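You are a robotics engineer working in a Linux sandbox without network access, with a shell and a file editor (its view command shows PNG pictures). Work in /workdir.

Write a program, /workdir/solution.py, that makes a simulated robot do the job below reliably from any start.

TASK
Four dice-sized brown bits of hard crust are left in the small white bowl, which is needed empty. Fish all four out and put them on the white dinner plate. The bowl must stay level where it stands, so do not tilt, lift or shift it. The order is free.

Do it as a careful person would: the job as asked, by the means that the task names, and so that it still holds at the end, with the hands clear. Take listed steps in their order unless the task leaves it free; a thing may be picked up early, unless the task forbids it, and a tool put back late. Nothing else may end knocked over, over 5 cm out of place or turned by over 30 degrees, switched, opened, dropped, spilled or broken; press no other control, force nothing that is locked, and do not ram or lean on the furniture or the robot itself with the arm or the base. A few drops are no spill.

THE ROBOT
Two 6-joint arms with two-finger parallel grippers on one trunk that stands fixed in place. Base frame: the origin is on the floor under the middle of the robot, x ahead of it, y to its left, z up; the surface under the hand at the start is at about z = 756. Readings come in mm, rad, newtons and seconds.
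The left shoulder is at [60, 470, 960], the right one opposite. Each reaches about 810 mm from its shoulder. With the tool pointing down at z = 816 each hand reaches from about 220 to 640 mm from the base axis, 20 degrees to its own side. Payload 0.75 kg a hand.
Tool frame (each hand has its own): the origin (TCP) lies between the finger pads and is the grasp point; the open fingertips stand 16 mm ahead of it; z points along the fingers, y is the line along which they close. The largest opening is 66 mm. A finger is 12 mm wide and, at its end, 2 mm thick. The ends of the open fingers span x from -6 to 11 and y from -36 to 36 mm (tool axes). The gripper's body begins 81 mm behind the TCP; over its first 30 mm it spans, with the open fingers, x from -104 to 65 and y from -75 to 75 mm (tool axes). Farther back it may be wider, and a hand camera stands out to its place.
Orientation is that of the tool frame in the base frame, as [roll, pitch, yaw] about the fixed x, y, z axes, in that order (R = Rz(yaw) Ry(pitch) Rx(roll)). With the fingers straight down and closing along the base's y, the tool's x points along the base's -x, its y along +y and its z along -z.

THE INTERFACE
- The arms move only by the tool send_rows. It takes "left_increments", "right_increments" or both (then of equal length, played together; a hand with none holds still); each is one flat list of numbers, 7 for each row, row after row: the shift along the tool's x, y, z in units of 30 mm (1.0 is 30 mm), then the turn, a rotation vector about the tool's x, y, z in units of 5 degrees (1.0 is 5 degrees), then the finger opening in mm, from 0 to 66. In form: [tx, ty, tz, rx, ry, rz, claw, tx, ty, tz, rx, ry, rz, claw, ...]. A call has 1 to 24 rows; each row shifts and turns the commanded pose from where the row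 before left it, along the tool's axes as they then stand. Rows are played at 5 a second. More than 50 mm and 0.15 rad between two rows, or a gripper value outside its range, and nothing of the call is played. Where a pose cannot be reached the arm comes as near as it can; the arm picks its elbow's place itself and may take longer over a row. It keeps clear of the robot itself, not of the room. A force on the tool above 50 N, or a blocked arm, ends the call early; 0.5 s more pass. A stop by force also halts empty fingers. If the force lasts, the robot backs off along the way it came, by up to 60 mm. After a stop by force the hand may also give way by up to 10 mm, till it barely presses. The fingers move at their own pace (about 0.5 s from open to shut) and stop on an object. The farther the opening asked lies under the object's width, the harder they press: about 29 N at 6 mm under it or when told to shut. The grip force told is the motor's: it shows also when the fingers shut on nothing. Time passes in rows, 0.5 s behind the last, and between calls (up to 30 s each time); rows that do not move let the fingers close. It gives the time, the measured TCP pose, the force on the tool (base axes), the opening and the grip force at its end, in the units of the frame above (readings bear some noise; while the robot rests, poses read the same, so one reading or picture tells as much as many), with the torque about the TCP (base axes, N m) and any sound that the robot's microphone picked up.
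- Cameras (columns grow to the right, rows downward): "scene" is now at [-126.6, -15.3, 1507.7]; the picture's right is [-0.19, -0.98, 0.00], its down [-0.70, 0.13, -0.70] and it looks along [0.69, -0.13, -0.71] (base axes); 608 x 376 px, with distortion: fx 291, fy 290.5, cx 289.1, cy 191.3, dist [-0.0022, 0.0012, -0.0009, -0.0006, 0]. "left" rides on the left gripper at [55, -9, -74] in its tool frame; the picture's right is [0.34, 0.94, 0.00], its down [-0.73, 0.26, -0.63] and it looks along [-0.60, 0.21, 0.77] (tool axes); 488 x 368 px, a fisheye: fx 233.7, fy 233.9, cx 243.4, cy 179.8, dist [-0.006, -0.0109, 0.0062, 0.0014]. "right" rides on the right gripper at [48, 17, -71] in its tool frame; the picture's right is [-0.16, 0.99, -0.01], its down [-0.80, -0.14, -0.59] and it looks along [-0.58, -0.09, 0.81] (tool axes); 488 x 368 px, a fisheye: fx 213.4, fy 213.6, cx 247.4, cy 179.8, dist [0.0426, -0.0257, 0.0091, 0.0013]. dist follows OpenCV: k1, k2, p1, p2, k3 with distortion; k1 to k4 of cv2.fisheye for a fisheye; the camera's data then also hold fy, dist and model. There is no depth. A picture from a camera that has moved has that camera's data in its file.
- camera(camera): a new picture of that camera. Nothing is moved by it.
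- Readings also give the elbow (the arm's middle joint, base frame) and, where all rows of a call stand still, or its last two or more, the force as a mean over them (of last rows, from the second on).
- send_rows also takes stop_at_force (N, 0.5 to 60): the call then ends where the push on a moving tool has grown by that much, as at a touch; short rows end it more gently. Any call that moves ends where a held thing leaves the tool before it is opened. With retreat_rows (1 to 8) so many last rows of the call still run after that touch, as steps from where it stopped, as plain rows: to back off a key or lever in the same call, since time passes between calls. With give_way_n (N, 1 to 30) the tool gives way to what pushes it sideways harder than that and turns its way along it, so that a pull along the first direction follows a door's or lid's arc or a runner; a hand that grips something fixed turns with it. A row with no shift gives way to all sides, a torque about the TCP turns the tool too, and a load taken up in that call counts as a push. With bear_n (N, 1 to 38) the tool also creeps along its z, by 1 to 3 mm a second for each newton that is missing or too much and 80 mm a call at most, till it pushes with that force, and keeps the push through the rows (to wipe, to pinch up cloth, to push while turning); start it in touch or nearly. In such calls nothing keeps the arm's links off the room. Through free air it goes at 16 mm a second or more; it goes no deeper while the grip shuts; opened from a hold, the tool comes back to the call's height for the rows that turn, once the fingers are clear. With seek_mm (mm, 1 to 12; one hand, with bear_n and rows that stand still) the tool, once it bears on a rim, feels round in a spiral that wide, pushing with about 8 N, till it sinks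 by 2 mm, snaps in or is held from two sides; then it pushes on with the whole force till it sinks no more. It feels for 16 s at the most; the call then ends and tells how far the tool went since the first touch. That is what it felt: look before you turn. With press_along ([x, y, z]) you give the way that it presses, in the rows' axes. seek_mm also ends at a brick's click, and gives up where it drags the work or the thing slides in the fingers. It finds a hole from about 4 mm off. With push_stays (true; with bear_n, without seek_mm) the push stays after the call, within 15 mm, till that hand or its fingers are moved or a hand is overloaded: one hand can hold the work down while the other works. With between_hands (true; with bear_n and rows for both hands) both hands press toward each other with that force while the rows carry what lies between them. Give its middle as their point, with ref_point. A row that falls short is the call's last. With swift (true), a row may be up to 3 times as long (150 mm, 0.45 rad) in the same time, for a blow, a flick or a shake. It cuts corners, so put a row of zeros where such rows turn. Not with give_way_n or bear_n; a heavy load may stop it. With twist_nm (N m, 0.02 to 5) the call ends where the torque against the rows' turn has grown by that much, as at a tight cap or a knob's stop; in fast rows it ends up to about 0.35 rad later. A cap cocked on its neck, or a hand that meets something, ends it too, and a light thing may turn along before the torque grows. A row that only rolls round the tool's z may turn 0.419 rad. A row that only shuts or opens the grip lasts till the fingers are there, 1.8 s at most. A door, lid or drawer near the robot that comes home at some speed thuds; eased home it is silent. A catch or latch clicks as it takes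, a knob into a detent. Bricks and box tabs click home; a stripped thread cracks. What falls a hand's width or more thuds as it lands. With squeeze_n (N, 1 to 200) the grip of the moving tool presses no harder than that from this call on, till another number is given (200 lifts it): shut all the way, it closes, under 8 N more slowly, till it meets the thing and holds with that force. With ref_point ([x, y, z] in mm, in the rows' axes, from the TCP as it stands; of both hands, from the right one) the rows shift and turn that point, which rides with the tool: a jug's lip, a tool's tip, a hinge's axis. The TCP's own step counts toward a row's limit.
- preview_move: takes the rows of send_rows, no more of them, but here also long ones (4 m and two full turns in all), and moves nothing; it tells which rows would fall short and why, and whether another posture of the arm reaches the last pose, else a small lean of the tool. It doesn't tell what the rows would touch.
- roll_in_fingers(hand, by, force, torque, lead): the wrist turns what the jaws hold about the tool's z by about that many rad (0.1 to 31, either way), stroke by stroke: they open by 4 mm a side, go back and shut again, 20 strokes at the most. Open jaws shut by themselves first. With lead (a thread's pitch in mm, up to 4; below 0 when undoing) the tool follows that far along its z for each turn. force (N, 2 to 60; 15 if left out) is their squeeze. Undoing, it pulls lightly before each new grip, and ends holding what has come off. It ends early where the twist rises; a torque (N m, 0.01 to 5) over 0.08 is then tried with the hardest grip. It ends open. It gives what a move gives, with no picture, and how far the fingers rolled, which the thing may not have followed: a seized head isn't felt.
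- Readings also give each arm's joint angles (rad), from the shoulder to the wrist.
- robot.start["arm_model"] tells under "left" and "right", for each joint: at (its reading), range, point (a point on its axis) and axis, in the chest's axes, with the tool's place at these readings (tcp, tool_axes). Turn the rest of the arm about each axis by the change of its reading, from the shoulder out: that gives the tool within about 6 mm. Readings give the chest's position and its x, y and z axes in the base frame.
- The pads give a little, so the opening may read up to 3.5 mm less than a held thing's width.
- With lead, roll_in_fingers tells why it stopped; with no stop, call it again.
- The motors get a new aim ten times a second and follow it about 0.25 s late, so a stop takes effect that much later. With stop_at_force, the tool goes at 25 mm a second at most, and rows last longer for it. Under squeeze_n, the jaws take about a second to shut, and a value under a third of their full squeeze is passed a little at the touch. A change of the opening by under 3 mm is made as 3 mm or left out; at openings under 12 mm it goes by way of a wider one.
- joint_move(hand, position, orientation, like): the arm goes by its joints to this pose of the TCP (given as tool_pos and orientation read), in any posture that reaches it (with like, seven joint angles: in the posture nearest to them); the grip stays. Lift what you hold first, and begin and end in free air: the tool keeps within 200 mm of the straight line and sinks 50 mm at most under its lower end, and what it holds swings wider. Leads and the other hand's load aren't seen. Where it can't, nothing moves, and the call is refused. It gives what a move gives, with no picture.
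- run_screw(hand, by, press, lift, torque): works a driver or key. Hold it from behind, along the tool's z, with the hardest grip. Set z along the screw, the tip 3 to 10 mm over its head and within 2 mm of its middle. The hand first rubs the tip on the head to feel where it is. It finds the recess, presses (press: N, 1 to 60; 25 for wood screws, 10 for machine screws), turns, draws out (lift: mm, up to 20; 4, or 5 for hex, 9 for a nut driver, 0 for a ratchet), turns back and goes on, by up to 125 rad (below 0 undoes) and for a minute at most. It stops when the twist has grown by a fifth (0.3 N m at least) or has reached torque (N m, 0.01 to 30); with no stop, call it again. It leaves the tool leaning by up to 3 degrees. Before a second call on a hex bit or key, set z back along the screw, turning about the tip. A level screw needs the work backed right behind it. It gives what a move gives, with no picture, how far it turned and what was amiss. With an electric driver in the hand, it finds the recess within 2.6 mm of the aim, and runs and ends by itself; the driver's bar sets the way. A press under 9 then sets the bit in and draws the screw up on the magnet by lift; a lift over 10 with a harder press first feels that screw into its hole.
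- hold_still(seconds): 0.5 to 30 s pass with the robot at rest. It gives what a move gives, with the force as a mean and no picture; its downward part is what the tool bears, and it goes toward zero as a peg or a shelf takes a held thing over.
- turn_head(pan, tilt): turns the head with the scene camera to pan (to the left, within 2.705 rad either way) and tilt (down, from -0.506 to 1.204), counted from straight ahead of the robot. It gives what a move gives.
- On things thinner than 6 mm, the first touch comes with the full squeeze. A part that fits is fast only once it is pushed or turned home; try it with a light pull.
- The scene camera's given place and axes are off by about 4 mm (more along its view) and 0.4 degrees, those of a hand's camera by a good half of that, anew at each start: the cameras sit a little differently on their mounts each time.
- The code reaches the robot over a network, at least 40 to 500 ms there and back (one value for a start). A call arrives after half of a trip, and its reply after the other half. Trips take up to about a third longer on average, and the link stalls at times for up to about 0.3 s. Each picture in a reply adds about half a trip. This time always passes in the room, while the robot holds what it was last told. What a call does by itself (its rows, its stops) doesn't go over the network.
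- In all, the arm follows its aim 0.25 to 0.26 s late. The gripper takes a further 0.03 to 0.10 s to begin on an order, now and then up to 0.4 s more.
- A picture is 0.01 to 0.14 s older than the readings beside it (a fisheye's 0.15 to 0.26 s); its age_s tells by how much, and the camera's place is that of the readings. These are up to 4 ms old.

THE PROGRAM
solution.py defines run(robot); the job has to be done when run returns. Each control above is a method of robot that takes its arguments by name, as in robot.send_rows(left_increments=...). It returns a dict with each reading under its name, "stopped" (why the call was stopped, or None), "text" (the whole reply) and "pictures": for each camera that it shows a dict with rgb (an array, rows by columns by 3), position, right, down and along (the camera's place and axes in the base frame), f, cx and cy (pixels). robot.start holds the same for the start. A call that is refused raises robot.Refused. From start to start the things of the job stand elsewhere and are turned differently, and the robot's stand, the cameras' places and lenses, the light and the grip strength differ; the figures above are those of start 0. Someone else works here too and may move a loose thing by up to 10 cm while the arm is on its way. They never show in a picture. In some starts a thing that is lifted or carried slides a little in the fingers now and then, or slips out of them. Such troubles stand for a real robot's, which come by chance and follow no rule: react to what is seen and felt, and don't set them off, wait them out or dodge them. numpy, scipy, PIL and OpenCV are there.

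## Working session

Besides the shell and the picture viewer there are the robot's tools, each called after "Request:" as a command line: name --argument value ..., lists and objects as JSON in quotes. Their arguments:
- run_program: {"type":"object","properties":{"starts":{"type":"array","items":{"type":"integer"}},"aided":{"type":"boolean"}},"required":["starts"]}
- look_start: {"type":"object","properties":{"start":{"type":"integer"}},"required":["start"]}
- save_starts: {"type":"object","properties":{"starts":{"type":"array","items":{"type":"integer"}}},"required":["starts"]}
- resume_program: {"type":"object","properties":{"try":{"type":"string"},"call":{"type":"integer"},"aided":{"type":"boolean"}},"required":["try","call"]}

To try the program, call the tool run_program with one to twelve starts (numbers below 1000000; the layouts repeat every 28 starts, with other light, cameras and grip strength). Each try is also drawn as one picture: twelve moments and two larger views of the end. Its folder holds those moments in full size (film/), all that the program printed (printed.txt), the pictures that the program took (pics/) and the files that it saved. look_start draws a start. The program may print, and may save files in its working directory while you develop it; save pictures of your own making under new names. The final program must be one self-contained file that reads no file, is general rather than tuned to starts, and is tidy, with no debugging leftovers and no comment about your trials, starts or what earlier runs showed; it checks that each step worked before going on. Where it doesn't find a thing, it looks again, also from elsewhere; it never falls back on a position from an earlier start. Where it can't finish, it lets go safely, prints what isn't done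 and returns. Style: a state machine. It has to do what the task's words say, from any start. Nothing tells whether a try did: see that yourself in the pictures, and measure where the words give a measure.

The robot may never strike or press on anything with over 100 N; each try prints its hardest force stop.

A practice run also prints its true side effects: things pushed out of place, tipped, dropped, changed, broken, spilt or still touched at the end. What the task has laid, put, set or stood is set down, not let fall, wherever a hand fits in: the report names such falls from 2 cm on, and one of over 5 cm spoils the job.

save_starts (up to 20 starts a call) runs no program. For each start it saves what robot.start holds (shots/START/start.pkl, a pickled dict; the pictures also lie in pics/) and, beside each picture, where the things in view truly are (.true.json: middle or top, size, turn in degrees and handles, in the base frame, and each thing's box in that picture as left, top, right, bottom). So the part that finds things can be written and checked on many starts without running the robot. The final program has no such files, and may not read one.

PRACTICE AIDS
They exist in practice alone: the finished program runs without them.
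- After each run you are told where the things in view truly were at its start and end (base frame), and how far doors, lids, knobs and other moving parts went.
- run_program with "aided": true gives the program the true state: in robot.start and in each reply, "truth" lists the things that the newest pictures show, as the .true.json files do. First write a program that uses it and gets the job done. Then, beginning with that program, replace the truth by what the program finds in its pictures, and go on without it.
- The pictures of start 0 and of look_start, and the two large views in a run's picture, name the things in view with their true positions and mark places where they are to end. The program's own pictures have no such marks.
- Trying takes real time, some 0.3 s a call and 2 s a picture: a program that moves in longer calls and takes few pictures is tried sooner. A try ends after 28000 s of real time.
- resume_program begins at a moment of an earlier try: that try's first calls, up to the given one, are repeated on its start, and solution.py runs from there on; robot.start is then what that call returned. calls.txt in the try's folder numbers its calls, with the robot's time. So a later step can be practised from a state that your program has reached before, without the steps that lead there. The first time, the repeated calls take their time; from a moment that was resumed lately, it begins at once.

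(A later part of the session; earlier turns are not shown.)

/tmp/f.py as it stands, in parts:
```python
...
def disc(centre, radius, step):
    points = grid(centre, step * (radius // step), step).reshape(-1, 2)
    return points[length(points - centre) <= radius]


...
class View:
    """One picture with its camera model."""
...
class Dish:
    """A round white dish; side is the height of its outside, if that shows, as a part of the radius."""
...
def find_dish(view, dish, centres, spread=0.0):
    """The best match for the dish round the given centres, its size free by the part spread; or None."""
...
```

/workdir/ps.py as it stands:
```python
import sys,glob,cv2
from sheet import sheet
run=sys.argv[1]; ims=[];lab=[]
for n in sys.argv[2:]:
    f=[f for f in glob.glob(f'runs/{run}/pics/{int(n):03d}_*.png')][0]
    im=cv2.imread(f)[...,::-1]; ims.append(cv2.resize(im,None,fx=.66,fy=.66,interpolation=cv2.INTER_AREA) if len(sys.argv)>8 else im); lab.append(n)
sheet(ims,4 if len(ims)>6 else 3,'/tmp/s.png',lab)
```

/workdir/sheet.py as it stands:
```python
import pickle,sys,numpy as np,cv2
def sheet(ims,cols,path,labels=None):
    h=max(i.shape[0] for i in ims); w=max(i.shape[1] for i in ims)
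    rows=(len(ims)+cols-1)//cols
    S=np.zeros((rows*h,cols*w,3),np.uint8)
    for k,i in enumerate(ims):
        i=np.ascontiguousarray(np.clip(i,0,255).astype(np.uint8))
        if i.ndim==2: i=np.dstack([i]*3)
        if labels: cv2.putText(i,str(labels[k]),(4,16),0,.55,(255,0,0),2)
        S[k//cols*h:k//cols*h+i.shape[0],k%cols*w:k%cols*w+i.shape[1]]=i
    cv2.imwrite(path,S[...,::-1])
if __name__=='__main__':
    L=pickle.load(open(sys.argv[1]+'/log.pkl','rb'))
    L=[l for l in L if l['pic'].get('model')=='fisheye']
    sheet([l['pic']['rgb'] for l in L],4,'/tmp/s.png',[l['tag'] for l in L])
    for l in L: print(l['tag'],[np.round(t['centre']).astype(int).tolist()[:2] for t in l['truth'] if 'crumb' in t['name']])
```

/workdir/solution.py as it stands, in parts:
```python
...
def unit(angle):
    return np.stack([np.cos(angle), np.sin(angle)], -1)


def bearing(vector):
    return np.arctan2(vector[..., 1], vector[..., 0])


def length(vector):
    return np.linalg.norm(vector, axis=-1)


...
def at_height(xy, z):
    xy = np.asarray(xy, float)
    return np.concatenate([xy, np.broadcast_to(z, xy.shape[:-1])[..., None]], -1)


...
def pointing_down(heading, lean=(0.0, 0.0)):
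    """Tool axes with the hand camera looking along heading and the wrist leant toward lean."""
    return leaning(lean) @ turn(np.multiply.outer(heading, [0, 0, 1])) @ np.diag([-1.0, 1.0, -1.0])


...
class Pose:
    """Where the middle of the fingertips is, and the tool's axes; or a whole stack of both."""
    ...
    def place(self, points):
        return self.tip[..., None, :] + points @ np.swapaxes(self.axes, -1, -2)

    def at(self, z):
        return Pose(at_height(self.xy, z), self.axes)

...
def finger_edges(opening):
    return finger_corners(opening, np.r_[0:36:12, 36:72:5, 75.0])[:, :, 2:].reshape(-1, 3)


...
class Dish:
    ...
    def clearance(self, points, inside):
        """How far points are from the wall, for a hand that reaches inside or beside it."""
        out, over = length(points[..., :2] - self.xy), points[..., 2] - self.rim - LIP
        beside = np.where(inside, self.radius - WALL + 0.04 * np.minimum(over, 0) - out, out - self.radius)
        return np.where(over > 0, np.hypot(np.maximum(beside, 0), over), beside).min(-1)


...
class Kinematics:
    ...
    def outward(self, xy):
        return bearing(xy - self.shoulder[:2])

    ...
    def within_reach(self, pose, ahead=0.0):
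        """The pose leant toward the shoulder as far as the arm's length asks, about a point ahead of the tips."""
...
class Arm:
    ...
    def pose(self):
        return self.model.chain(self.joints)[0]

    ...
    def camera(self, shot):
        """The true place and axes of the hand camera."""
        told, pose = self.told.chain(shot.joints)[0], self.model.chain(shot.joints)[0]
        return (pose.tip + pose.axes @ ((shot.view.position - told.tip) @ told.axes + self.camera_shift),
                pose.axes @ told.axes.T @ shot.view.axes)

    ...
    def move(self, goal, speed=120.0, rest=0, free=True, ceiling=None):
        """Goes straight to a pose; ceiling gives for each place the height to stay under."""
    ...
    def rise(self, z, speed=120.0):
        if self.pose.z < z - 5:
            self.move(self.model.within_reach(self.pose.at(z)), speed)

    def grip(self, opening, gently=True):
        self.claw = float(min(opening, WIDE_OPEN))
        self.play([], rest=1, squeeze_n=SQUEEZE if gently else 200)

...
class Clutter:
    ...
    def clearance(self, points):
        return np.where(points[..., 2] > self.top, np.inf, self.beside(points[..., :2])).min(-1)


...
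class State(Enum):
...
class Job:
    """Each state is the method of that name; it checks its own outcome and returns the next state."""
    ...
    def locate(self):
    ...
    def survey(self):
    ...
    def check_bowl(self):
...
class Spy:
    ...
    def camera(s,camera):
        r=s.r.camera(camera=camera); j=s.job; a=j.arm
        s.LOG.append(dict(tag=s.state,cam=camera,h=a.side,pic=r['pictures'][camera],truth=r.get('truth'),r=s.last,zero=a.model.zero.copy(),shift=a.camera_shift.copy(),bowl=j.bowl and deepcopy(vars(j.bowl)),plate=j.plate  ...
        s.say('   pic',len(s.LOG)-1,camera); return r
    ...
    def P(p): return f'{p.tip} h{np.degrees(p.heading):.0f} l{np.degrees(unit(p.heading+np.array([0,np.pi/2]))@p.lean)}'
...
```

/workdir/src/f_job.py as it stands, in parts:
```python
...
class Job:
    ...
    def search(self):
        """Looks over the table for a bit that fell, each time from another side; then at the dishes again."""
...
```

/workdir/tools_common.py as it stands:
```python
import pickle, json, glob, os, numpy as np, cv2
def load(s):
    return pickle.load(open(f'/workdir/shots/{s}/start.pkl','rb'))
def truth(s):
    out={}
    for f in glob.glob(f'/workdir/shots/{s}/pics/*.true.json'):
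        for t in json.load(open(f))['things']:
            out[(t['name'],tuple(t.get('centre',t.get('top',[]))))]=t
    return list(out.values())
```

```bash
cd /workdir && cat > expw.py <<'EOF'

import pickle
def run(robot):
    class Spy:
        def __init__(s): s.start=robot.start; s.Refused=robot.Refused; s.last=robot.start
        def __getattr__(s,n): return getattr(robot,n)
        def send_rows(s,**k): s.last=robot.send_rows(**k); return s.last
    spy=Spy(); j=Job(spy); j.visits[State.SURVEY]=1
    j.locate(); j.survey(); j.check_bowl(); a=j.arm; b=j.bowl
    B=lambda:[t for t in spy.last['truth'] if t['name']=='small bowl'][0]
    a.grip(0,False)
    off=b.xy-B()['centre'][:2]; out=[]; h0=a.model.outward(b.xy)
    f=open('trace.txt','w'); print(off,b.radius,b.rim,b.floor,B(),file=f)
    for kind,opening,lean,rel in (('tip front',0,.42,np.pi),('tip side',0,.6,np.pi/2),('rim front',24,.1,np.pi),('rim back',24,.25,0),('rim side',0,.2,np.pi/2)):
        a.grip(opening,False)
        for k in range(8):
            d=h0+(np.pi/2 if rel!=np.pi/2 else 0)+np.radians(9*(k//2))+np.pi*(k%2)
            if rel==np.pi/2: h=h0+np.radians(9*(k//2))+np.pi/2
            else: h=d+rel
            b.xy=B()['centre'][:2]+off
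            axes=pointing_down(h,-lean*unit(d))
            rs=np.arange(5,80,.5); P=Pose(at_height(b.xy+rs[:,None]*unit(d),b.floor+15),np.tile(axes,(len(rs),1,1)))
            room=b.clearance(P.place(finger_edges(opening)),True)
            i=np.flatnonzero(room>min(10,room.max()-.1))[-1]; e=np.flatnonzero(room>-3)[-1]
            try:
                a.move(a.model.within_reach(P[i].at(j.low))); a.move(P[i],50); b0=np.array(B()['centre'][:2]); a.move(P[e],12,free=False)
                t=B(); moved=length(b0-t['centre'][:2]); b.xy=t['centre'][:2]+off
                pts=a.pose.place(finger_edges(a.opening)); c=np.array([b.clearance(p[None],True) for p in pts]); p=pts[c.argmin()]
                print(kind,k,'moved %.0f room %.1f at h%.0f ang %.0f'%(moved,c.min(),p[2]-b.floor,(np.degrees(bearing(p[:2]-b.xy))-t['yaw'])%36),'tilt',t['tilt'],file=f,flush=True)
                a.move(P[i],50)
            except Interrupted as x: print(kind,k,x,file=f)
            a.rise(j.low)
EOF
cat src/*.py expw.py > solution.py
```

```text
(no output)
```

Request:
run_program --starts '[56,58]' --aided true

```text
start 56: the program ran to its end; ended at 525 s after 247 calls; force stops 0; side effects: none; picture: runs/059_start56/film.png
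truly, at the start (base frame, mm): crumb of crust middle [342.0, -6.0, 764.0], turned -128.0 degrees; dinner plate middle [557.0, 164.0, 768.0], turned 92.0 degrees; crumb of crust middle [345.0, 18.0, 765.0], turned 178.0 degrees; crumb of crust middle [301.0, -8.0, 764.0], turned -178.0 degrees; crumb of crust middle [305.0, 31.0, 764.0], turned -99.0 degrees; small bowl middle [323.0, 13.0, 787.0], turned 81.0 degrees; nail polish cap middle [476.0, -203.0, 813.0], turned -133.0 degrees; glue stick cap middle [552.0, 453.0, 833.0], turned -90.0 degrees; blank coaster middle [413.0, 299.0, 759.0], turned 113.0 degrees; badge press lever middle [571.0, -17.0, 873.0], turned to -0.0 degrees (shut 0.0, open 21.0); nail polish bottle middle [476.0, -203.0, 779.0], turned -133.0 degrees; glue stick middle [552.0, 453.0, 794.0], turned -90.0 degrees; eraser middle [353.0, 422.0, 767.0], turned -60.0 degrees; badge blank middle [520.0, -137.0, 761.0], turned -16.0 degrees; gold bangle middle [633.0, 353.0, 761.0], turned -90.0 degrees; gel polish cap middle [585.0, -186.0, 813.0], turned -80.0 degrees
truly, at the end (base frame, mm): crumb of crust middle [372.0, 21.0, 764.0], turned -134.0 degrees; dinner plate middle [557.0, 164.0, 768.0], turned 92.0 degrees; crumb of crust middle [377.0, 45.0, 765.0], turned 171.0 degrees; crumb of crust middle [329.0, 25.0, 764.0], turned 175.0 degrees; crumb of crust middle [338.0, 64.0, 764.0], turned -106.0 degrees; small bowl middle [355.0, 44.0, 787.0], turned 74.0 degrees; badge press lever middle [571.0, -17.0, 873.0], turned to -0.0 degrees (shut 0.0, open 21.0); blank coaster middle [413.0, 299.0, 759.0], turned 113.0 degrees; badge blank middle [520.0, -137.0, 761.0], turned -16.0 degrees; nail polish cap middle [476.0, -203.0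, 813.0], turned -133.0 degrees; nail polish bottle middle [476.0, -203.0, 779.0], turned -133.0 degrees; badge press middle [614.0, -17.0, 826.0], turned -90.0 degrees; badge blank middle [597.0, -117.0, 761.0], turned -106.0 degrees; eraser middle [353.0, 422.0, 767.0], turned -60.0 degrees; gel polish cap middle [585.0, -186.0, 813.0], turned -80.0 degrees; gel polish bottle middle [585.0, -186.0, 779.0], turned -80.0 degrees
truly, parts that move: badge press lever turns from 0 (shut) to 21 (open) degrees: -0 at the start, -0 to -0 on the way, -0 at the end; heat press start button slides from 0 (shut) to 2 (open) mm: -0 at the start, -0 to -0 on the way, -0 at the end; desk top drawer slides from 0 (shut) to 447 (open) mm: 0 at the start, 0 to 0 on the way, 0 at the end

start 58: the program ran to its end; ended at 516 s after 239 calls; force stops 0; side effects: none; picture: runs/059_start58/film.png
truly, at the start (base frame, mm): crumb of crust middle [323.0, -163.0, 771.0], turned -130.0 degrees; dinner plate middle [482.0, -306.0, 775.0], turned 41.0 degrees; crumb of crust middle [341.0, -118.0, 771.0], turned -13.0 degrees; crumb of crust middle [288.0, -136.0, 770.0], turned -80.0 degrees; crumb of crust middle [315.0, -94.0, 771.0], turned 114.0 degrees; small bowl middle [320.0, -124.0, 791.0], turned 70.0 degrees; badge press lever middle [373.0, -442.0, 880.0], turned to -0.0 degrees (shut 0.0, open 21.0); badge press middle [402.0, -473.0, 833.0], turned -137.0 degrees; silver ring middle [509.0, -531.0, 766.0], turned -137.0 degrees; jewelry cleaner lid middle [542.0, -657.0, 857.0], turned to -0.0 degrees (shut 0.0, open 105.0); heat press start button middle [605.0, -407.0, 780.0], slid to -0.0 (shut 0.0, open 2.0); jewelry cleaner start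 button middle [467.0, -625.0, 804.0], slid to -0.0 (shut 0.0, open 2.0); heat press platen middle [709.0, -453.0, 821.0], turned to -0.0 degrees (shut 0.0, open 80.0); jewelry cleaner middle [536.0, -649.0, 808.0], turned -142.0 degrees; badge blank middle [355.0, -570.0, 767.0], turned -162.0 degrees; blank coaster middle [467.0, -59.0, 766.0], turned 37.0 degrees
truly, at the end (base frame, mm): crumb of crust middle [334.0, -165.0, 771.0], turned -128.0 degrees; dinner plate middle [482.0, -306.0, 775.0], turned 41.0 degrees; crumb of crust middle [352.0, -118.0, 771.0], turned -11.0 degrees; crumb of crust middle [299.0, -139.0, 770.0], turned -79.0 degrees; crumb of crust middle [325.0, -96.0, 771.0], turned 115.0 degrees; small bowl middle [331.0, -125.0, 791.0], turned 72.0 degrees; blank coaster middle [467.0, -59.0, 766.0], turned 37.0 degrees; eraser middle [547.0, -27.0, 768.0], turned -73.0 degrees; badge press lever middle [373.0, -442.0, 880.0], turned to -0.0 degrees (shut 0.0, open 21.0); crumpled paper middle [539.0, 72.0, 785.0], turned 69.0 degrees; badge blank middle [234.0, -456.0, 767.0], turned -81.0 degrees; badge press middle [402.0, -473.0, 833.0], turned -137.0 degrees; record player record player speed dial middle [577.0, 438.0, 875.0], turned to 0.0 degrees (shut 0.0, open 120.0); desk top drawer middle [568.0, -159.0, 591.0], slid to 0.0 (shut 0.0, open 447.0); badge blank middle [316.0, -528.0, 767.0], turned -153.0 degrees; gold bangle middle [688.0, -238.0, 767.0], turned -137.0 degrees
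truly, parts that move: badge press lever turns from 0 (shut) to 21 (open) degrees: -0 at the start, -0 to -0 on the way, -0 at the end; jewelry cleaner lid turns from 0 (shut) to 105 (open) degrees: -0 at the start, -0 to -0 on the way, -0 at the end; heat press start button slides from 0 (shut) to 2 (open) mm: -0 at the start, -0 to -0 on the way, -0 at the end; jewelry cleaner start button slides from 0 (shut) to 2 (open) mm: -0 at the start, -0 to -0 on the way, -0 at the end; heat press platen turns from 0 (shut) to 80 (open) degrees: -0 at the start, -0 to -0 on the way, -0 at the end; record player record player speed dial turns from 0 (shut) to 120 (open) degrees: 0 at the start, 0 to 0 on the way, 0 at the end; music keyboard top c key slides from 0 (shut) to 6 (open) mm: -0 at the start, -0 to -0 on the way, -0 at the end; music keyboard high b key slides from 0 (shut) to 6 (open) mm: -0 at the start, -0 to -0 on the way, -0 at the end
```

```bash
cd /workdir && cat src/*.py > solution.py; paste <(cut -c1-60 runs/059_start56/trace.txt) <(cut -c1-60 runs/059_start58/trace.txt); head -qn1 runs/059_start5*/trace.txt
```

```text
[-0.88847214  0.3095285 ] 72.83982245655818 815.125718561411	[-1.4471388   1.34067163] 66.90452019933015 813.660473105357
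tip front 0 moved 8 room 4.3 at h15 ang 25 tilt 0	tip front 0 moved 2 room 1.9 at h16 ang 0 tilt 0
tip front 1 moved 2 room 1.6 at h18 ang 23 tilt 0	tip front 1 moved 4 room 0.5 at h16 ang 35 tilt 0
tip front 2 moved 4 room 2.0 at h17 ang 35 tilt 0	tip front 2 moved 4 room 3.1 at h18 ang 8 tilt 0
tip front 3 moved 1 room 0.2 at h17 ang 35 tilt 0	tip front 3 moved 5 room 2.5 at h17 ang 7 tilt 0
tip front 4 moved 5 room 3.1 at h16 ang 3 tilt 0	tip front 4 moved 5 room 3.4 at h18 ang 15 tilt 0
tip front 5 moved 1 room 0.5 at h17 ang 3 tilt 0	tip front 5 moved 6 room 2.9 at h17 ang 17 tilt 0
tip front 6 moved 4 room 3.6 at h17 ang 14 tilt 0	tip front 6 moved 4 room 3.3 at h19 ang 26 tilt 0
tip front 7 moved 4 room 2.3 at h17 ang 9 tilt 0	tip front 7 moved 5 room 2.8 at h17 ang 26 tilt 0
tip side 0 moved 5 room 2.7 at h15 ang 34 tilt 0	tip side 0 moved 15 room 14.7 at h17 ang 9 tilt 0
tip side 1 moved 1 room 1.1 at h17 ang 7 tilt 0	tip side 1 moved 8 room 8.1 at h16 ang 12 tilt 0
tip side 2 moved 5 room 3.4 at h15 ang 17 tilt 0	tip side 2 moved 14 room 10.0 at h18 ang 20 tilt 0
tip side 3 moved 4 room 2.2 at h18 ang 17 tilt 0	tip side 3 moved 11 room 8.9 at h16 ang 21 tilt 0
tip side 4 moved 4 room 2.6 at h12 ang 27 tilt 0	tip side 4 out of reach
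tip side 5 moved 1 room 1.1 at h19 ang 26 tilt 0	tip side 5 moved 10 room 8.1 at h17 ang 32 tilt 0
tip side 6 moved 1 room 1.4 at h11 ang 1 tilt 0	tip side 6 out of reach
tip side 7 moved 3 room 0.7 at h17 ang 35 tilt 0	tip side 7 moved 12 room 9.4 at h18 ang 18 tilt 0
rim front 0 moved 6 room 0.4 at h55 ang 28 tilt 0	rim front 0 moved 8 room -1.4 at h51 ang 33 tilt 0
rim front 1 moved 1 room -2.8 at h56 ang 30 tilt 0	rim front 1 moved 5 room -2.0 at h52 ang 9 tilt 0
rim front 2 moved 4 room 0.9 at h54 ang 4 tilt 0	rim front 2 moved 7 room -0.2 at h51 ang 4 tilt 0
rim front 3 moved 1 room -1.8 at h56 ang 5 tilt 0	rim front 3 moved 5 room 0.4 at h52 ang 18 tilt 0
rim front 4 moved 2 room 0.2 at h53 ang 33 tilt 0	rim front 4 moved 6 room 0.0 at h52 ang 12 tilt 0
rim front 5 moved 0 room -1.3 at h51 ang 33 tilt 0	rim front 5 moved 5 room 0.6 at h52 ang 24 tilt 0
rim front 6 moved 2 room 0.4 at h53 ang 23 tilt 0	rim front 6 moved 4 room 0.3 at h52 ang 19 tilt 0
rim front 7 moved 0 room -2.5 at h56 ang 7 tilt 0	rim front 7 moved 6 room 0.5 at h52 ang 18 tilt 0
rim back 0 moved 2 room 1.1 at h55 ang 33 tilt 0	rim back 0 moved 4 room 1.9 at h43 ang 12 tilt 0
rim back 1 moved 0 room -1.7 at h54 ang 16 tilt 0	rim back 1 moved 3 room 0.0 at h42 ang 11 tilt 0
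rim back 2 moved 2 room -0.0 at h55 ang 5 tilt 0	rim back 2 moved 5 room 2.7 at h43 ang 19 tilt 0
rim back 3 moved 0 room -2.4 at h55 ang 7 tilt 0	rim back 3 moved 4 room 0.9 at h42 ang 19 tilt 0
rim back 4 moved 1 room -1.4 at h55 ang 33 tilt 0	rim back 4 moved 4 room 2.1 at h42 ang 6 tilt 0
rim back 5 moved 0 room -3.0 at h54 ang 15 tilt 0	rim back 5 moved 5 room 1.2 at h41 ang 27 tilt 0
rim back 6 moved 1 room -1.4 at h56 ang 26 tilt 0	rim back 6 moved 2 room 1.0 at h43 ang 1 tilt 0
rim back 7 moved 0 room -2.3 at h54 ang 26 tilt 0	rim back 7 moved 6 room 1.1 at h42 ang 34 tilt 0
rim side 0 moved 3 room -0.6 at h54 ang 26 tilt 0	rim side 0 moved 3 room 1.3 at h53 ang 34 tilt 0
rim side 1 moved 0 room -2.2 at h55 ang 28 tilt 0	rim side 1 moved 1 room -1.4 at h41 ang 2 tilt 0
rim side 2 moved 1 room -2.1 at h52 ang 0 tilt 0	rim side 2 moved 4 room 1.8 at h54 ang 8 tilt 0
rim side 3 moved 0 room -2.8 at h53 ang 1 tilt 0	rim side 3 moved 1 room -0.5 at h41 ang 12 tilt 0
rim side 4 moved 2 room -0.5 at h53 ang 7 tilt 0	rim side 4 moved 5 room 1.2 at h53 ang 17 tilt 0
rim side 5 moved 0 room -1.5 at h54 ang 10 tilt 0	rim side 5 moved 2 room -0.1 at h41 ang 21 tilt 0
rim side 6 moved 1 room 0.7 at h54 ang 19 tilt 0	rim side 6 moved 5 room 0.7 at h53 ang 26 tilt 0
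rim side 7 moved 0 room -1.8 at h56 ang 20 tilt 0	rim side 7 moved 2 room -0.9 at h42 ang 30 tilt 0
[-0.88847214  0.3095285 ] 72.83982245655818 815.1257185614116 764.2674534944274 {'name': 'small bowl', 'centre': [323.0, 13.0, 787.0], 'size': [144.0, 137.0, 62.0], 'yaw': 81.0, 'tilt': 0, 'foot_top_z': [756.0, 818.0]}
[-1.4471388   1.34067163] 66.90452019933015 813.6604731053579 767.313037753867 {'name': 'small bowl', 'centre': [320.0, -124.0, 791.0], 'size': [131.0, 125.0, 57.0], 'yaw': 70.0, 'tilt': 0, 'foot_top_z': [763.0, 819.0]}
```

```bash
cd /workdir && cat > bt.py <<'EOF'
from lib import *
import json,os
run=sys.argv[1]; xy=np.array(list(map(float,sys.argv[2:4]))); rim=float(sys.argv[4]); R=float(sys.argv[5])
C=[l.split() for l in open(f'runs/{run}/calls.txt') if 'camera' in l]
F=sorted(f for f in glob.glob(f'runs/{run}/pics/*.png') if not os.path.basename(f).startswith('000'))
for f,c in zip(F,C):
    if 'scene' in f: continue
    p=json.load(open(f[:-3]+'json')); p['rgb']=cv2.imread(f)[...,::-1]; v=View(p)
    if length(v.position[:2]-xy)>110 or v.position[2]<rim+170: continue
    d=find_dish(v,Dish(xy,R,rim,rim-48),disc(xy,60,6.),.15)
    if d: print(os.path.basename(f)[:3],'call',c[0],(d.xy-xy).round(),'h%.0f'%np.degrees(bearing(v.axes[:,2])),end=' | ')
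EOF
python bt.py 057_start50 357 41 806 70; echo; python bt.py 057_start58 320 -124 814 67; echo; python bt.py 057_start56 323 13 814 73
```

```text
009 call 8 [-7. 15.] h-34 | 016 call 15 [-4. 12.] h-34 | 018 call 17 [-4. 11.] h-34 | 084 call 73 [-1.  8.] h96 | 138 call 119 [-4. 11.] h77 | 198 call 172 [-6. 14.] h51 | 240 call 211 [-8. 16.] h95 | 273 call 242 [-13.  21.] h-32 | 310 call 276 [-11.  23.] h-174 | 346 call 311 [-11.  25.] h-157 | 356 call 320 [-12.  22.] h125 | 417 call 377 [-13.  21.] h127 | 429 call 388 [-12.  25.] h-139 | 
011 call 9 [-6.  9.] h41 | 018 call 16 [-5.  6.] h40 | 020 call 18 [-5.  7.] h44 | 085 call 74 [-7.  6.] h122 | 126 call 110 [-5.  3.] h180 | 177 call 156 [-7.  5.] h96 | 212 call 188 [-10.   4.] h101 | 269 call 240 [-8.  5.] h61 | 304 call 273 [-9.  6.] h92 | 362 call 327 [ 1. 29.] h1 | 417 call 380 [-1. 30.] h-4 | 
011 call 9 [-9. -6.] h-42 | 018 call 16 [-7. -2.] h-42 | 020 call 18 [-7. -3.] h-45 | 054 call 47 [-7. -2.] h-46 | 119 call 102 [-7. -8.] h66 | 182 call 157 [-5. -7.] h123 | 217 call 188 [-7. -3.] h0 | 229 call 199 [-4. -2.] h-118 | 269 call 237 [-3. -3.] h-118 | 325 call 289 [-8. -5.] h38 | 338 call 301 [  5. -12.] h-79 | 350 call 312 [ 14. -22.] h-83 | 361 call 322 [ 14. -22.] h-102 | 398 call 357 [ 13. -20.] h-79 | 400 call 359 [ 13. -21.] h20 | 405 call 364 [ 12. -19.] h-31 | 408 call 366 [ 14. -23.] h71 | 413 call 371 [ 12. -21.] h-13 | 415 call 373 [ 14. -23.] h90 | 421 call 378 [ 11. -24.] h90 | 425 call 382 [ 17. -21.] h-172 | 431 call 387 [ 15. -20.] h-108 | 433 call 389 [ 13. -20.] h-12 | 437 call 393 [ 11. -21.] h-12 | 439 call 395 [ 14. -23.] h92 | 444 call 399 [ 12. -24.] h92 | 451 call 406 [ 12. -20.] h-56 | 453 call 408 [ 13. -22.] h46 | 459 call 413 [ 12. -20.] h-28 | 461 call 415 [ 14. -23.] h76 | 465 call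 419 [ 12. -24.] h75 | 472 call 425 [ 13. -20.] h-71 | 474 call 427 [ 13. -22.] h29 | 479 call 432 [ 11. -23.] h52 | 487 call 439 [ 13. -22.] h-73 | 489 call 441 [ 13. -22.] h27 | 494 call 446 [ 11. -20.] h-15 | 496 call 448 [ 14. -23.] h89 | 502 call 453 [ 12. -24.] h89 | 506 call 457 [ 17. -22.] h-174 | 511 call 462 [ 14. -19.] h-100 | 514 call 464 [ 13. -20.] h-2 | 519 call 469 [ 12. -23.] h63 | 526 call 476 [ 14. -21.] h-74 | 528 call 478 [ 13. -22.] h27 | 534 call 483 [ 11. -23.] h50 | 538 call 487 [ 17. -23.] h162 | 
```

```bash
cd /workdir && ls runs/057_start58/pics | grep png | cut -c1-3 | awk '$1>=269' | tr '\n' ' '; awk '$1>=273 && $1<=327 {printf "%s:%s%s ", $1,$2, ($4=="camera"?"C":"")}' runs/057_start58/calls.txt; python ps.py 057_start58 $(ls runs/057_start58/pics | grep png | cut -c1-3 | awk '$1>=304 && $1<=375' | tr '\n' ' ')
```

```text
269 272 277 304 308 312 342 344 359 362 365 369 400 402 415 417 420 273:257.6C 274:259.9 275:261.2 276:261.3C 277:262.6 278:263.4 279:264.9 280:264.9C 281:266.4 282:267.2 283:268.0 284:268.7 285:269.5 286:270.2 287:271.0 288:271.8 289:272.5 290:273.3 291:274.0 292:274.8 293:275.6 294:276.3 295:277.1 296:277.9 297:279.0 298:279.8 299:280.5 300:281.3 301:282.2 302:283.2 303:284.5 304:285.4 305:286.4 306:288.1 307:291.6 308:291.6C 309:292.9 310:292.9C 311:294.1 312:294.9 313:295.6 314:296.4 315:297.2 316:297.9 317:298.9 318:299.6 319:300.4 320:301.4 321:302.1 322:302.9 323:304.6 324:306.2 325:306.3C 326:309.2 327:309.2C 
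```

View /tmp/s.png

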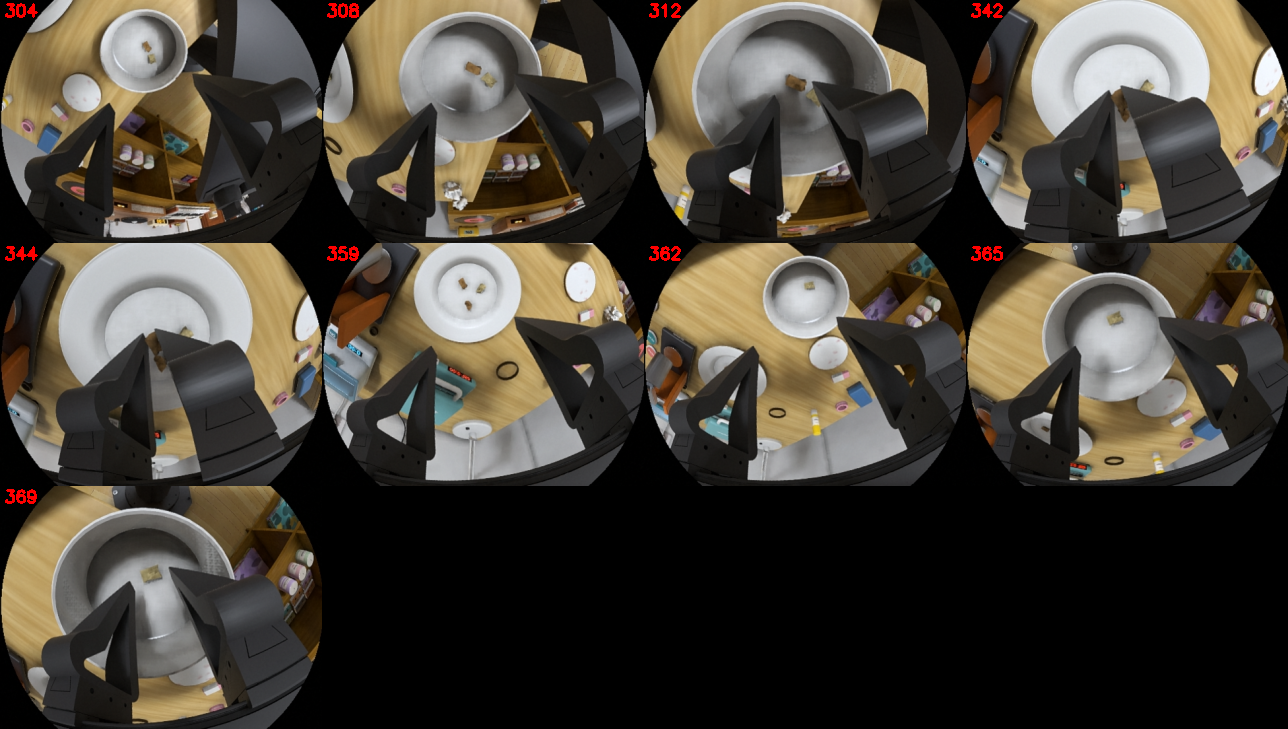

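```bash
cd /workdir && cat > probe.py <<'EOF'
def run(robot):
    s=robot.start
    print({k:v for k,v in s.items() if k in('clock','stopped') or k.split('_')[0]==SIDE and k.split('_',1)[1] in('tool_pos','force','opening','grip_force')})
    r=robot.camera(camera=SIDE)
    print([(t['name'][:6],t['centre'],t['yaw'],t.get('tilt')) for t in r.get('truth',[]) if 'crumb' in t['name'] or 'bowl' in t['name']])
EOF
(echo "SIDE='right'"; cat probe.py) > solution.py
```

```text
(no output)
```

Request:
resume_program --try "057_start58" --call 302 --aided true

```text
start 58: the program ran to its end; ended at 283 s after 1 calls; force stops 0; side effects: crust crumb is still touched; picture: runs/060_start58/film.png
truly, at the start (base frame, mm): crumb of crust middle [323.0, -163.0, 771.0], turned -130.0 degrees; dinner plate middle [482.0, -306.0, 775.0], turned 41.0 degrees; crumb of crust middle [341.0, -118.0, 771.0], turned -13.0 degrees; crumb of crust middle [288.0, -136.0, 770.0], turned -80.0 degrees; crumb of crust middle [315.0, -94.0, 771.0], turned 114.0 degrees; small bowl middle [320.0, -124.0, 791.0], turned 70.0 degrees; badge press lever middle [373.0, -442.0, 880.0], turned to -0.0 degrees (shut 0.0, open 21.0); badge press middle [402.0, -473.0, 833.0], turned -137.0 degrees; silver ring middle [509.0, -531.0, 766.0], turned -137.0 degrees; jewelry cleaner lid middle [542.0, -657.0, 857.0], turned to -0.0 degrees (shut 0.0, open 105.0); heat press start button middle [605.0, -407.0, 780.0], slid to -0.0 (shut 0.0, open 2.0); jewelry cleaner start button middle [467.0, -625.0, 804.0], slid to -0.0 (shut 0.0, open 2.0); heat press platen middle [709.0, -453.0, 821.0], turned to -0.0 degrees (shut 0.0, open 80.0); jewelry cleaner middle [536.0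, -649.0, 808.0], turned -142.0 degrees; badge blank middle [355.0, -570.0, 767.0], turned -162.0 degrees; blank coaster middle [467.0, -59.0, 766.0], turned 37.0 degrees
truly, at the end (base frame, mm): crumb of crust middle [504.0, -308.0, 773.0], turned -151.0 degrees; dinner plate middle [482.0, -306.0, 775.0], turned 41.0 degrees; crumb of crust middle [477.0, -282.0, 773.0], turned -40.0 degrees; crumb of crust middle [310.0, -122.0, 771.0], turned -83.0 degrees; crumb of crust middle [308.0, -98.0, 771.0], turned 94.0 degrees; small bowl middle [318.0, -120.0, 791.0], turned 67.0 degrees; blank coaster middle [467.0, -59.0, 766.0], turned 37.0 degrees; eraser middle [547.0, -27.0, 768.0], turned -73.0 degrees; crumpled paper middle [539.0, 72.0, 785.0], turned 69.0 degrees; desk top drawer middle [568.0, -159.0, 591.0], slid to 0.0 (shut 0.0, open 447.0); badge press lever middle [373.0, -442.0, 880.0], turned to -0.0 degrees (shut 0.0, open 21.0); badge blank middle [234.0, -456.0, 767.0], turned -81.0 degrees; record player record player speed dial middle [577.0, 438.0, 875.0], turned to 0.0 degrees (shut 0.0, open 120.0); whiteboard eraser middle [643.0, 47.0, 778.0], turned -147.0 degrees; badge press middle [402.0, -473.0, 833.0], turned -137.0 degrees; gold bangle middle [688.0, -238.0, 767.0], turned -137.0 degrees
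truly, parts that move: badge press lever turns from 0 (shut) to 21 (open) degrees: -0 at the start, -0 to -0 on the way, -0 at the end; jewelry cleaner lid turns from 0 (shut) to 105 (open) degrees: -0 at the start, -0 to -0 on the way, -0 at the end; heat press start button slides from 0 (shut) to 2 (open) mm: -0 at the start, -0 to -0 on the way, -0 at the end; jewelry cleaner start button slides from 0 (shut) to 2 (open) mm: -0 at the start, -0 to -0 on the way, -0 at the end; heat press platen turns from 0 (shut) to 80 (open) degrees: -0 at the start, -0 to -0 on the way, -0 at the end; record player record player speed dial turns from 0 (shut) to 120 (open) degrees: 0 at the start, 0 to 0 on the way, 0 at the end; music keyboard top c key slides from 0 (shut) to 6 (open) mm: -0 at the start, -0 to -0 on the way, -0 at the end; music keyboard high b key slides from 0 (shut) to 6 (open) mm: -0 at the start, -0 to -0 on the way, -0 at the end
{'stopped': None, 'clock': 283.2, 'right_tool_pos': [310.9, -124.6, 784.2], 'right_force': [3.2, 4.9, -4.9], 'right_opening': 12.8, 'right_grip_force': 2.0}
[('crumb ', [504.0, -308.0, 773.0], -151.0, 0), ('crumb ', [477.0, -282.0, 773.0], -40.0, 0), ('crumb ', [310.0, -122.0, 771.0], -83.0, 8), ('crumb ', [308.0, -98.0, 771.0], 94.0, 2), ('small ', [318.0, -120.0, 791.0], 67.0, 0)]
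```

Request:
resume_program --try "057_start58" --call 303 --aided true

```text
start 58: the program ran to its end; ended at 285 s after 1 calls; force stops 0; side effects: crust crumb is still touched; picture: runs/061_start58/film.png
truly, at the start (base frame, mm): crumb of crust middle [323.0, -163.0, 771.0], turned -130.0 degrees; dinner plate middle [482.0, -306.0, 775.0], turned 41.0 degrees; crumb of crust middle [341.0, -118.0, 771.0], turned -13.0 degrees; crumb of crust middle [288.0, -136.0, 770.0], turned -80.0 degrees; crumb of crust middle [315.0, -94.0, 771.0], turned 114.0 degrees; small bowl middle [320.0, -124.0, 791.0], turned 70.0 degrees; badge press lever middle [373.0, -442.0, 880.0], turned to -0.0 degrees (shut 0.0, open 21.0); badge press middle [402.0, -473.0, 833.0], turned -137.0 degrees; silver ring middle [509.0, -531.0, 766.0], turned -137.0 degrees; jewelry cleaner lid middle [542.0, -657.0, 857.0], turned to -0.0 degrees (shut 0.0, open 105.0); heat press start button middle [605.0, -407.0, 780.0], slid to -0.0 (shut 0.0, open 2.0); jewelry cleaner start button middle [467.0, -625.0, 804.0], slid to -0.0 (shut 0.0, open 2.0); heat press platen middle [709.0, -453.0, 821.0], turned to -0.0 degrees (shut 0.0, open 80.0); jewelry cleaner middle [536.0, -649.0, 808.0], turned -142.0 degrees; badge blank middle [355.0, -570.0, 767.0], turned -162.0 degrees; blank coaster middle [467.0, -59.0, 766.0], turned 37.0 degrees
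truly, at the end (base frame, mm): dinner plate middle [482.0, -306.0, 775.0], turned 41.0 degrees; crumb of crust middle [313.0, -118.0, 771.0], turned -108.0 degrees; small bowl middle [324.0, -101.0, 791.0], turned 68.0 degrees; blank coaster middle [467.0, -59.0, 766.0], turned 37.0 degrees; eraser middle [547.0, -27.0, 768.0], turned -73.0 degrees; crumpled paper middle [539.0, 72.0, 785.0], turned 69.0 degrees; desk top drawer middle [568.0, -159.0, 591.0], slid to 0.0 (shut 0.0, open 447.0); badge press lever middle [373.0, -442.0, 880.0], turned to -0.0 degrees (shut 0.0, open 21.0); badge blank middle [234.0, -456.0, 767.0], turned -81.0 degrees; record player record player speed dial middle [577.0, 438.0, 875.0], turned to 0.0 degrees (shut 0.0, open 120.0); whiteboard eraser middle [643.0, 47.0, 778.0], turned -147.0 degrees; badge press middle [402.0, -473.0, 833.0], turned -137.0 degrees; gold bangle middle [688.0, -238.0, 767.0], turned -137.0 degrees; glue stick middle [707.0, -111.0, 800.0], turned -137.0 degrees; glue stick cap middle [707.0, -111.0, 839.0], turned -137.0 degrees; crumpled paper middle [599.0, 155.0, 785.0], turned 43.0 degrees
truly, parts that move: badge press lever turns from 0 (shut) to 21 (open) degrees: -0 at the start, -0 to -0 on the way, -0 at the end; jewelry cleaner lid turns from 0 (shut) to 105 (open) degrees: -0 at the start, -0 to -0 on the way, -0 at the end; heat press start button slides from 0 (shut) to 2 (open) mm: -0 at the start, -0 to -0 on the way, -0 at the end; jewelry cleaner start button slides from 0 (shut) to 2 (open) mm: -0 at the start, -0 to -0 on the way, -0 at the end; heat press platen turns from 0 (shut) to 80 (open) degrees: -0 at the start, -0 to -0 on the way, -0 at the end; desk top drawer slides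 from 0 (shut) to 447 (open) mm: 0 at the start, 0 to 0 on the way, 0 at the end; record player record player speed dial turns from 0 (shut) to 120 (open) degrees: 0 at the start, 0 to 0 on the way, 0 at the end
{'stopped': None, 'clock': 284.5, 'right_tool_pos': [311.3, -123.5, 785.6], 'right_force': [5.6, 8.0, -6.0], 'right_opening': 8.7, 'right_grip_force': 12.1}
[('crumb ', [313.0, -118.0, 771.0], -108.0, 1), ('small ', [324.0, -101.0, 791.0], 68.0, 0)]
```

```bash
cd /workdir && cat src/*.py > solution.py; cat gs.sh; cat bowlmoves.py; grep -h " G " runs/051_start4[0-3]/trace.txt | cut -c8-230
```

```text
#!/bin/bash
for d in runs/$1*; do echo $d; grep -h ' G ' $d/trace.txt | sed 's/^ *[0-9.]* G //'; done
from lib import *
for run in sys.argv[1:]:
  last=None; out=[]
  for i,l in enumerate(log(run)['log']):
    b=tr(l['truth'],'small bowl')
    if b and (b[0]['centre'],b[0]['yaw'])!=last: last=(b[0]['centre'],b[0]['yaw']); out.append(f"p{i}{l['tag'][:5]}:{int(last[0][0])},{int(last[0][1])}")
  print(run,*out)
G 32s l-9,0 w13/26 R6 c21x13 a-18 r20 $0 f-4 e-3,-1(1) ^+1.4(1) >+2.0 o15.6 v+0.3 >-0.3 o11.0 g6(3) ^+2.8 o11.0 g6(1) =11.0 ok B1
G 97s l20,0 w12/25 R6 c22x12 a-13 r39 $2 f-2 e-3,-3(1) ^+4.0(1) >+2.7 o16.1 v+0.2(2) >+0.0 o11.0 g3(1) ^+3.8 o11.0 g3 =11.2 ok B3
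G 164s l11,3 w15/28 R5 c17x11 a77 r26 $3 f-0 e-1,0 ^+3.0 >+2.7 o17.8 v-0.2 >+0.0 o15.8 g4(1) ^+3.4 o15.8 g3 =15.8 ok B1
G 229s l0,-20 w17/0 R4 c18x12 a-72 r38 $10 f+2 e1,0 ^+2.8 z+2.6 s6 r33 D1.0 =0.0 raked B0
G 261s l14,3 w13/26 R6 c18x12 a5 r34 $12 f-0 e2,-1(1) ^+2.3(1) >+2.6 o16.1 v-0.1 >+0.5 o9.7 g5 t3(2) ^+5.6 o6.4 g16(11) =6.4 FAIL B11
G 298s l0,-6 w16/23 R4 c18x12 a-89 r23 $8 f-0 e-1,-1(1) ^+3.4 >+3.5 o19.1 v-0.0 >+0.0 o15.4 g3 ^+3.9 o15.4 g3 =15.4 ok B1
G 37s l11,3 w18/31 R4 c18x12 a74 r26 $3 f-3 e2,1 ^+3.2 >+3.3 o21.1 v+0.1 >+0.1 o17.2 g5(1) =13.5(2) FAIL B3
G 78s l11,-3 w18/28 R6 c17x12 a76 r28 $4 f+1 e-1,1(1) ^+1.7(1) >+1.8 o21.1 v+0.0 >-0.1 o15.3 g4(1) ^+4.2 o15.3 g4(1) =15.3 ok B2
G 144s l14,6 w13/23 R4 r34 $4 f-3 e2,-3 ^+3.1 >+1.9 o15.5 v+0.1 >-0.3 o10.7 g6 ^+3.9 o10.7 g6 =10.7 ok 
G 207s l0,-17 w13/0 R7 c21x12 a3 r37 $6 f-0 e-0,-0(1) ^+4.8(1) z+4.6 s4 r32 D1.0 =0.0 raked B0
G 232s l0,-9 w12/22 R3 c21x12 a0 r32 $7 f+0 e0,-1(1) ^+4.2(1) >+3.9 o15.2 v-0.6 >-0.3 o9.2 g20(1) ^+3.2 o9.1 g20 =9.1 ok B1
G 293s l0,-17 w17/0 R7 c18x12 a-87 r28 $7 f-2 e-2,-1 ^+1.2(1) z+5.9 s21 r20 D1.4 =0.0 raked B1
G 325s l0,-3 w18/31 R4 c18x12 a60 r21 $13 f+1 e-0,-1(1) ^+1.9(1) >+1.8 o21.1 v-0.5 >-0.0 o19.0 g4 ^+3.0 o19.0 g3 =19.0 ok B0
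G 42s l9,3 w12/25 R6 c24x13 a-4 r20 $1 f-3 e-0,3 ^+1.6 >+1.8 o14.3 v+0.1 >+0.0 o11.4 g3 ^+2.5 o11.4 g4 =11.4 ok B0
G 104s l11,-3 w17/30 R5 c18x12 a-90 r23 $4 f-1 e-1,1 ^+1.4 >+1.3 o20.7 v-0.3 >-0.0 o16.1 g4(1) ^+5.2 o15.9 g3 =15.9 ok B1
G 143s l20,-3 w12/25 R5 c20x12 a-14 r38 $2 f-1 e0,-1 ^+2.2 >+2.1 o15.1 v-0.0 >-0.1 o10.5 g6(1) ^+2.7 o10.5 g6 =10.5 ok B1
G 195s l3,-20 w12/0 R6 c18x12 a7 r31 $6 f-1 e1,-0 ^+1.1 z+2.2 s14 r26 D1.0 =0.0 raked B0
G 223s l6,-9 w11/21 R6 c18x12 a-2 r26 $7 f-0 e-1,-0 ^+1.8 >+1.9 o13.8 v-0.5 >+1.2 o6.9 g28 =6.9 FAIL B0
G 259s l23,-6 w17/27 R4 c18x12 a53 r39 $11 f+0 e2,-0 ^+1.5 >+2.3 o21.1 v-0.0 >-0.2 o19.0 g4 ^+2.5 o19.0 g3 =19.0 ok B0
G 315s l11,3 w17/27 R5 c18x12 a-80 r29 $16 f-0 e1,-1 ^+2.1 >+2.3 o21.1 v-0.3 >-0.0 o16.1 g4 t3 ^+3.1 o16.0 g3 =16.0 ok B0
G 38s l11,0 w11/24 R5 c24x13 a-2 r25 $1 f-3 e-0,2 ^+1.0 >+0.8 o14.0 v-0.1 >-0.1 o12.0 g3(1) ^+4.3 o11.0 g4(1) =11.0 ok B2
G 121s l17,0 w19/32 R5 c19x13 a74 r33 $8 f-1 e-2,-0 ^+3.0 >+2.3 o22.8 v+0.2 >-0.1 o16.8 g4(2) ^+4.4 o17.0 g5 =16.8 ok B2
G 195s l0,-23 w12/0 R5 c20x12 a6 r31 $6 f-1 e-1,0 ^+1.3(1) z+4.9 s32 r8 D0.0(1) =0.0 raked B1
G 244s l0,0 w13/26 R5 c20x12 a-3 r9 $2 f-0 e1,-1 ^+3.1(1) >+3.2 o15.8 v+0.1(1) >-0.0 o10.8 g5(3) ^+4.1 o10.8 g5(1) =10.8 ok B3
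G 326s l0,-23 w12/0 R5 c18x12 a-65 r37 $9 f+0 e-0,0 ^+1.3(1) z+4.7 s36 r8 D0.0(1) =0.0 raked B1
G 383s l0,0 w17/30 R5 c18x12 a77 r9 $0 f-0 e1,-1 ^+2.7(1) >+2.7 o20.0 v+0.1 >+0.0 o18.0 g4(1) ^+2.7 o18.0 g3 =18.0 ok B1
```

```bash
cd /workdir && cat > gst2.py <<'EOF'
import re,glob,sys,numpy as np
rows=[]
for f in sorted(glob.glob('runs/*/trace.txt')):
    if not sys.argv[1]<=f[5:8]<=sys.argv[2]: continue
    for l in open(f):
        if ' G ' not in l or 'raked' in l or '/0 ' in l: continue
        a=re.search(r' a(-?\d+)',l); B=re.search(r' B(\d+)',l)
        g=re.findall(r' o([\d.]+) g(\d+)',l)
        if not a or not B: continue
        c=re.search(r' c(\d+)x(\d+)',l); ln=re.search(r' l(-?\d+),(-?\d+)',l)
        rows.append((abs(int(a[1])),int(B[1]),' ok ' in l,float(g[0][0]) if g else 0,int(g[0][1]) if g else 0,float(re.search(r'=([\d.]+)',l)[1]),int(g[-1][1]) if g else 0,int(c[1]),int(ln[1]),int(ln[2])))
        if int(B[1])>=5 and len(sys.argv)>3: print(f[5:17],re.sub(r' f[-+]\d+ e\S+','',l[9:].strip())[:170])
R=np.array(rows,float)
for n,m in (('side',R[:,0]<35),('mid',(R[:,0]>=35)&(R[:,0]<60)),('end',R[:,0]>=60)):
  for n2,m2 in (('short',R[:,7]<=18),('mid',(R[:,7]>18)&(R[:,7]<=20)),('long',R[:,7]>20)):
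    r=R[m&m2]
    if len(r): print(n,n2,len(r),'ok %.2f'%r[:,2].mean(),'B mean %.1f'%r[:,1].mean(),'B>=5: %d'%(r[:,1]>=5).sum(),'hard %.2f'%(r[:,6]>10).mean())
EOF
python gst2.py 028 058 v
```

```text
029_start26/ 197s l20,-3 w17/27 R5 c17x11 a59 r42 $11 ^+2.9 >+3.1 o20.0 v+0.2 >+0.0 o15.4 g4(1) ^+3.6 o9.9 g10 =3.8(21) FAIL B21
042_start38/ 252s l-3,-3 w15/25 R6 c21x11 a20 r15 $6 ^+2.5 >+1.3 o18.7 v-0.1(1) >-0.1 o9.5 g9(5) ^+2.4 o9.5 g9(1) =9.5 ok B5
042_start38/ 446s l-9,-6 w15/25 R5 c19x13 a-12 r21 $19 ^+2.5(1) >+1.7 o17.3 v+0.3 >+0.6 o9.9 g4 ^+5.5 o6.1 g8(5) =6.1 FAIL B6
051_start40/ 261s l14,3 w13/26 R6 c18x12 a5 r34 $12 ^+2.3(1) >+2.6 o16.1 v-0.1 >+0.5 o9.7 g5 t3(2) ^+5.6 o6.4 g16(11) =6.4 FAIL B11
051_start47/ 160s l-9,3 w17/30 R5 c18x12 a89 r18 $4 ^+1.0 >+0.9 o18.5 v-1.3 >-0.2 o15.9 g4 =10.6(7) FAIL B7
051_start47/ 215s l23,3 w16/26 R5 c20x12 a34 r36 $10 ^+3.6 >+3.8 o19.6 v+3.0(1) >-3.3 o22.7(2) v-3.3 >-0.4 o10.8 g3(5) ^+3.4 o10.8 g3(1) =10.8 ok B8
058_start56/ 355s l26,0 w16/23 R0 c17x12 a50 r55 $29 ^+1.6 >+1.4 o19.2 t137 v+0.2 >-0.1 o17.0 g2 t129 ^+4.9 o17.0 g3 =17.0 ok B5
side short 25 ok 0.44 B mean 1.1 B>=5: 1 hard 0.36
side mid 32 ok 0.84 B mean 1.4 B>=5: 2 hard 0.28
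side long 47 ok 0.91 B mean 1.0 B>=5: 1 hard 0.17
mid short 7 ok 0.86 B mean 4.6 B>=5: 2 hard 0.00
mid mid 4 ok 0.75 B mean 0.2 B>=5: 0 hard 0.00
mid long 2 ok 0.00 B mean 0.5 B>=5: 0 hard 0.00
end short 63 ok 0.75 B mean 1.2 B>=5: 1 hard 0.02
end mid 24 ok 0.71 B mean 1.1 B>=5: 0 hard 0.00
end long 8 ok 0.25 B mean 1.0 B>=5: 0 hard 0.00
```

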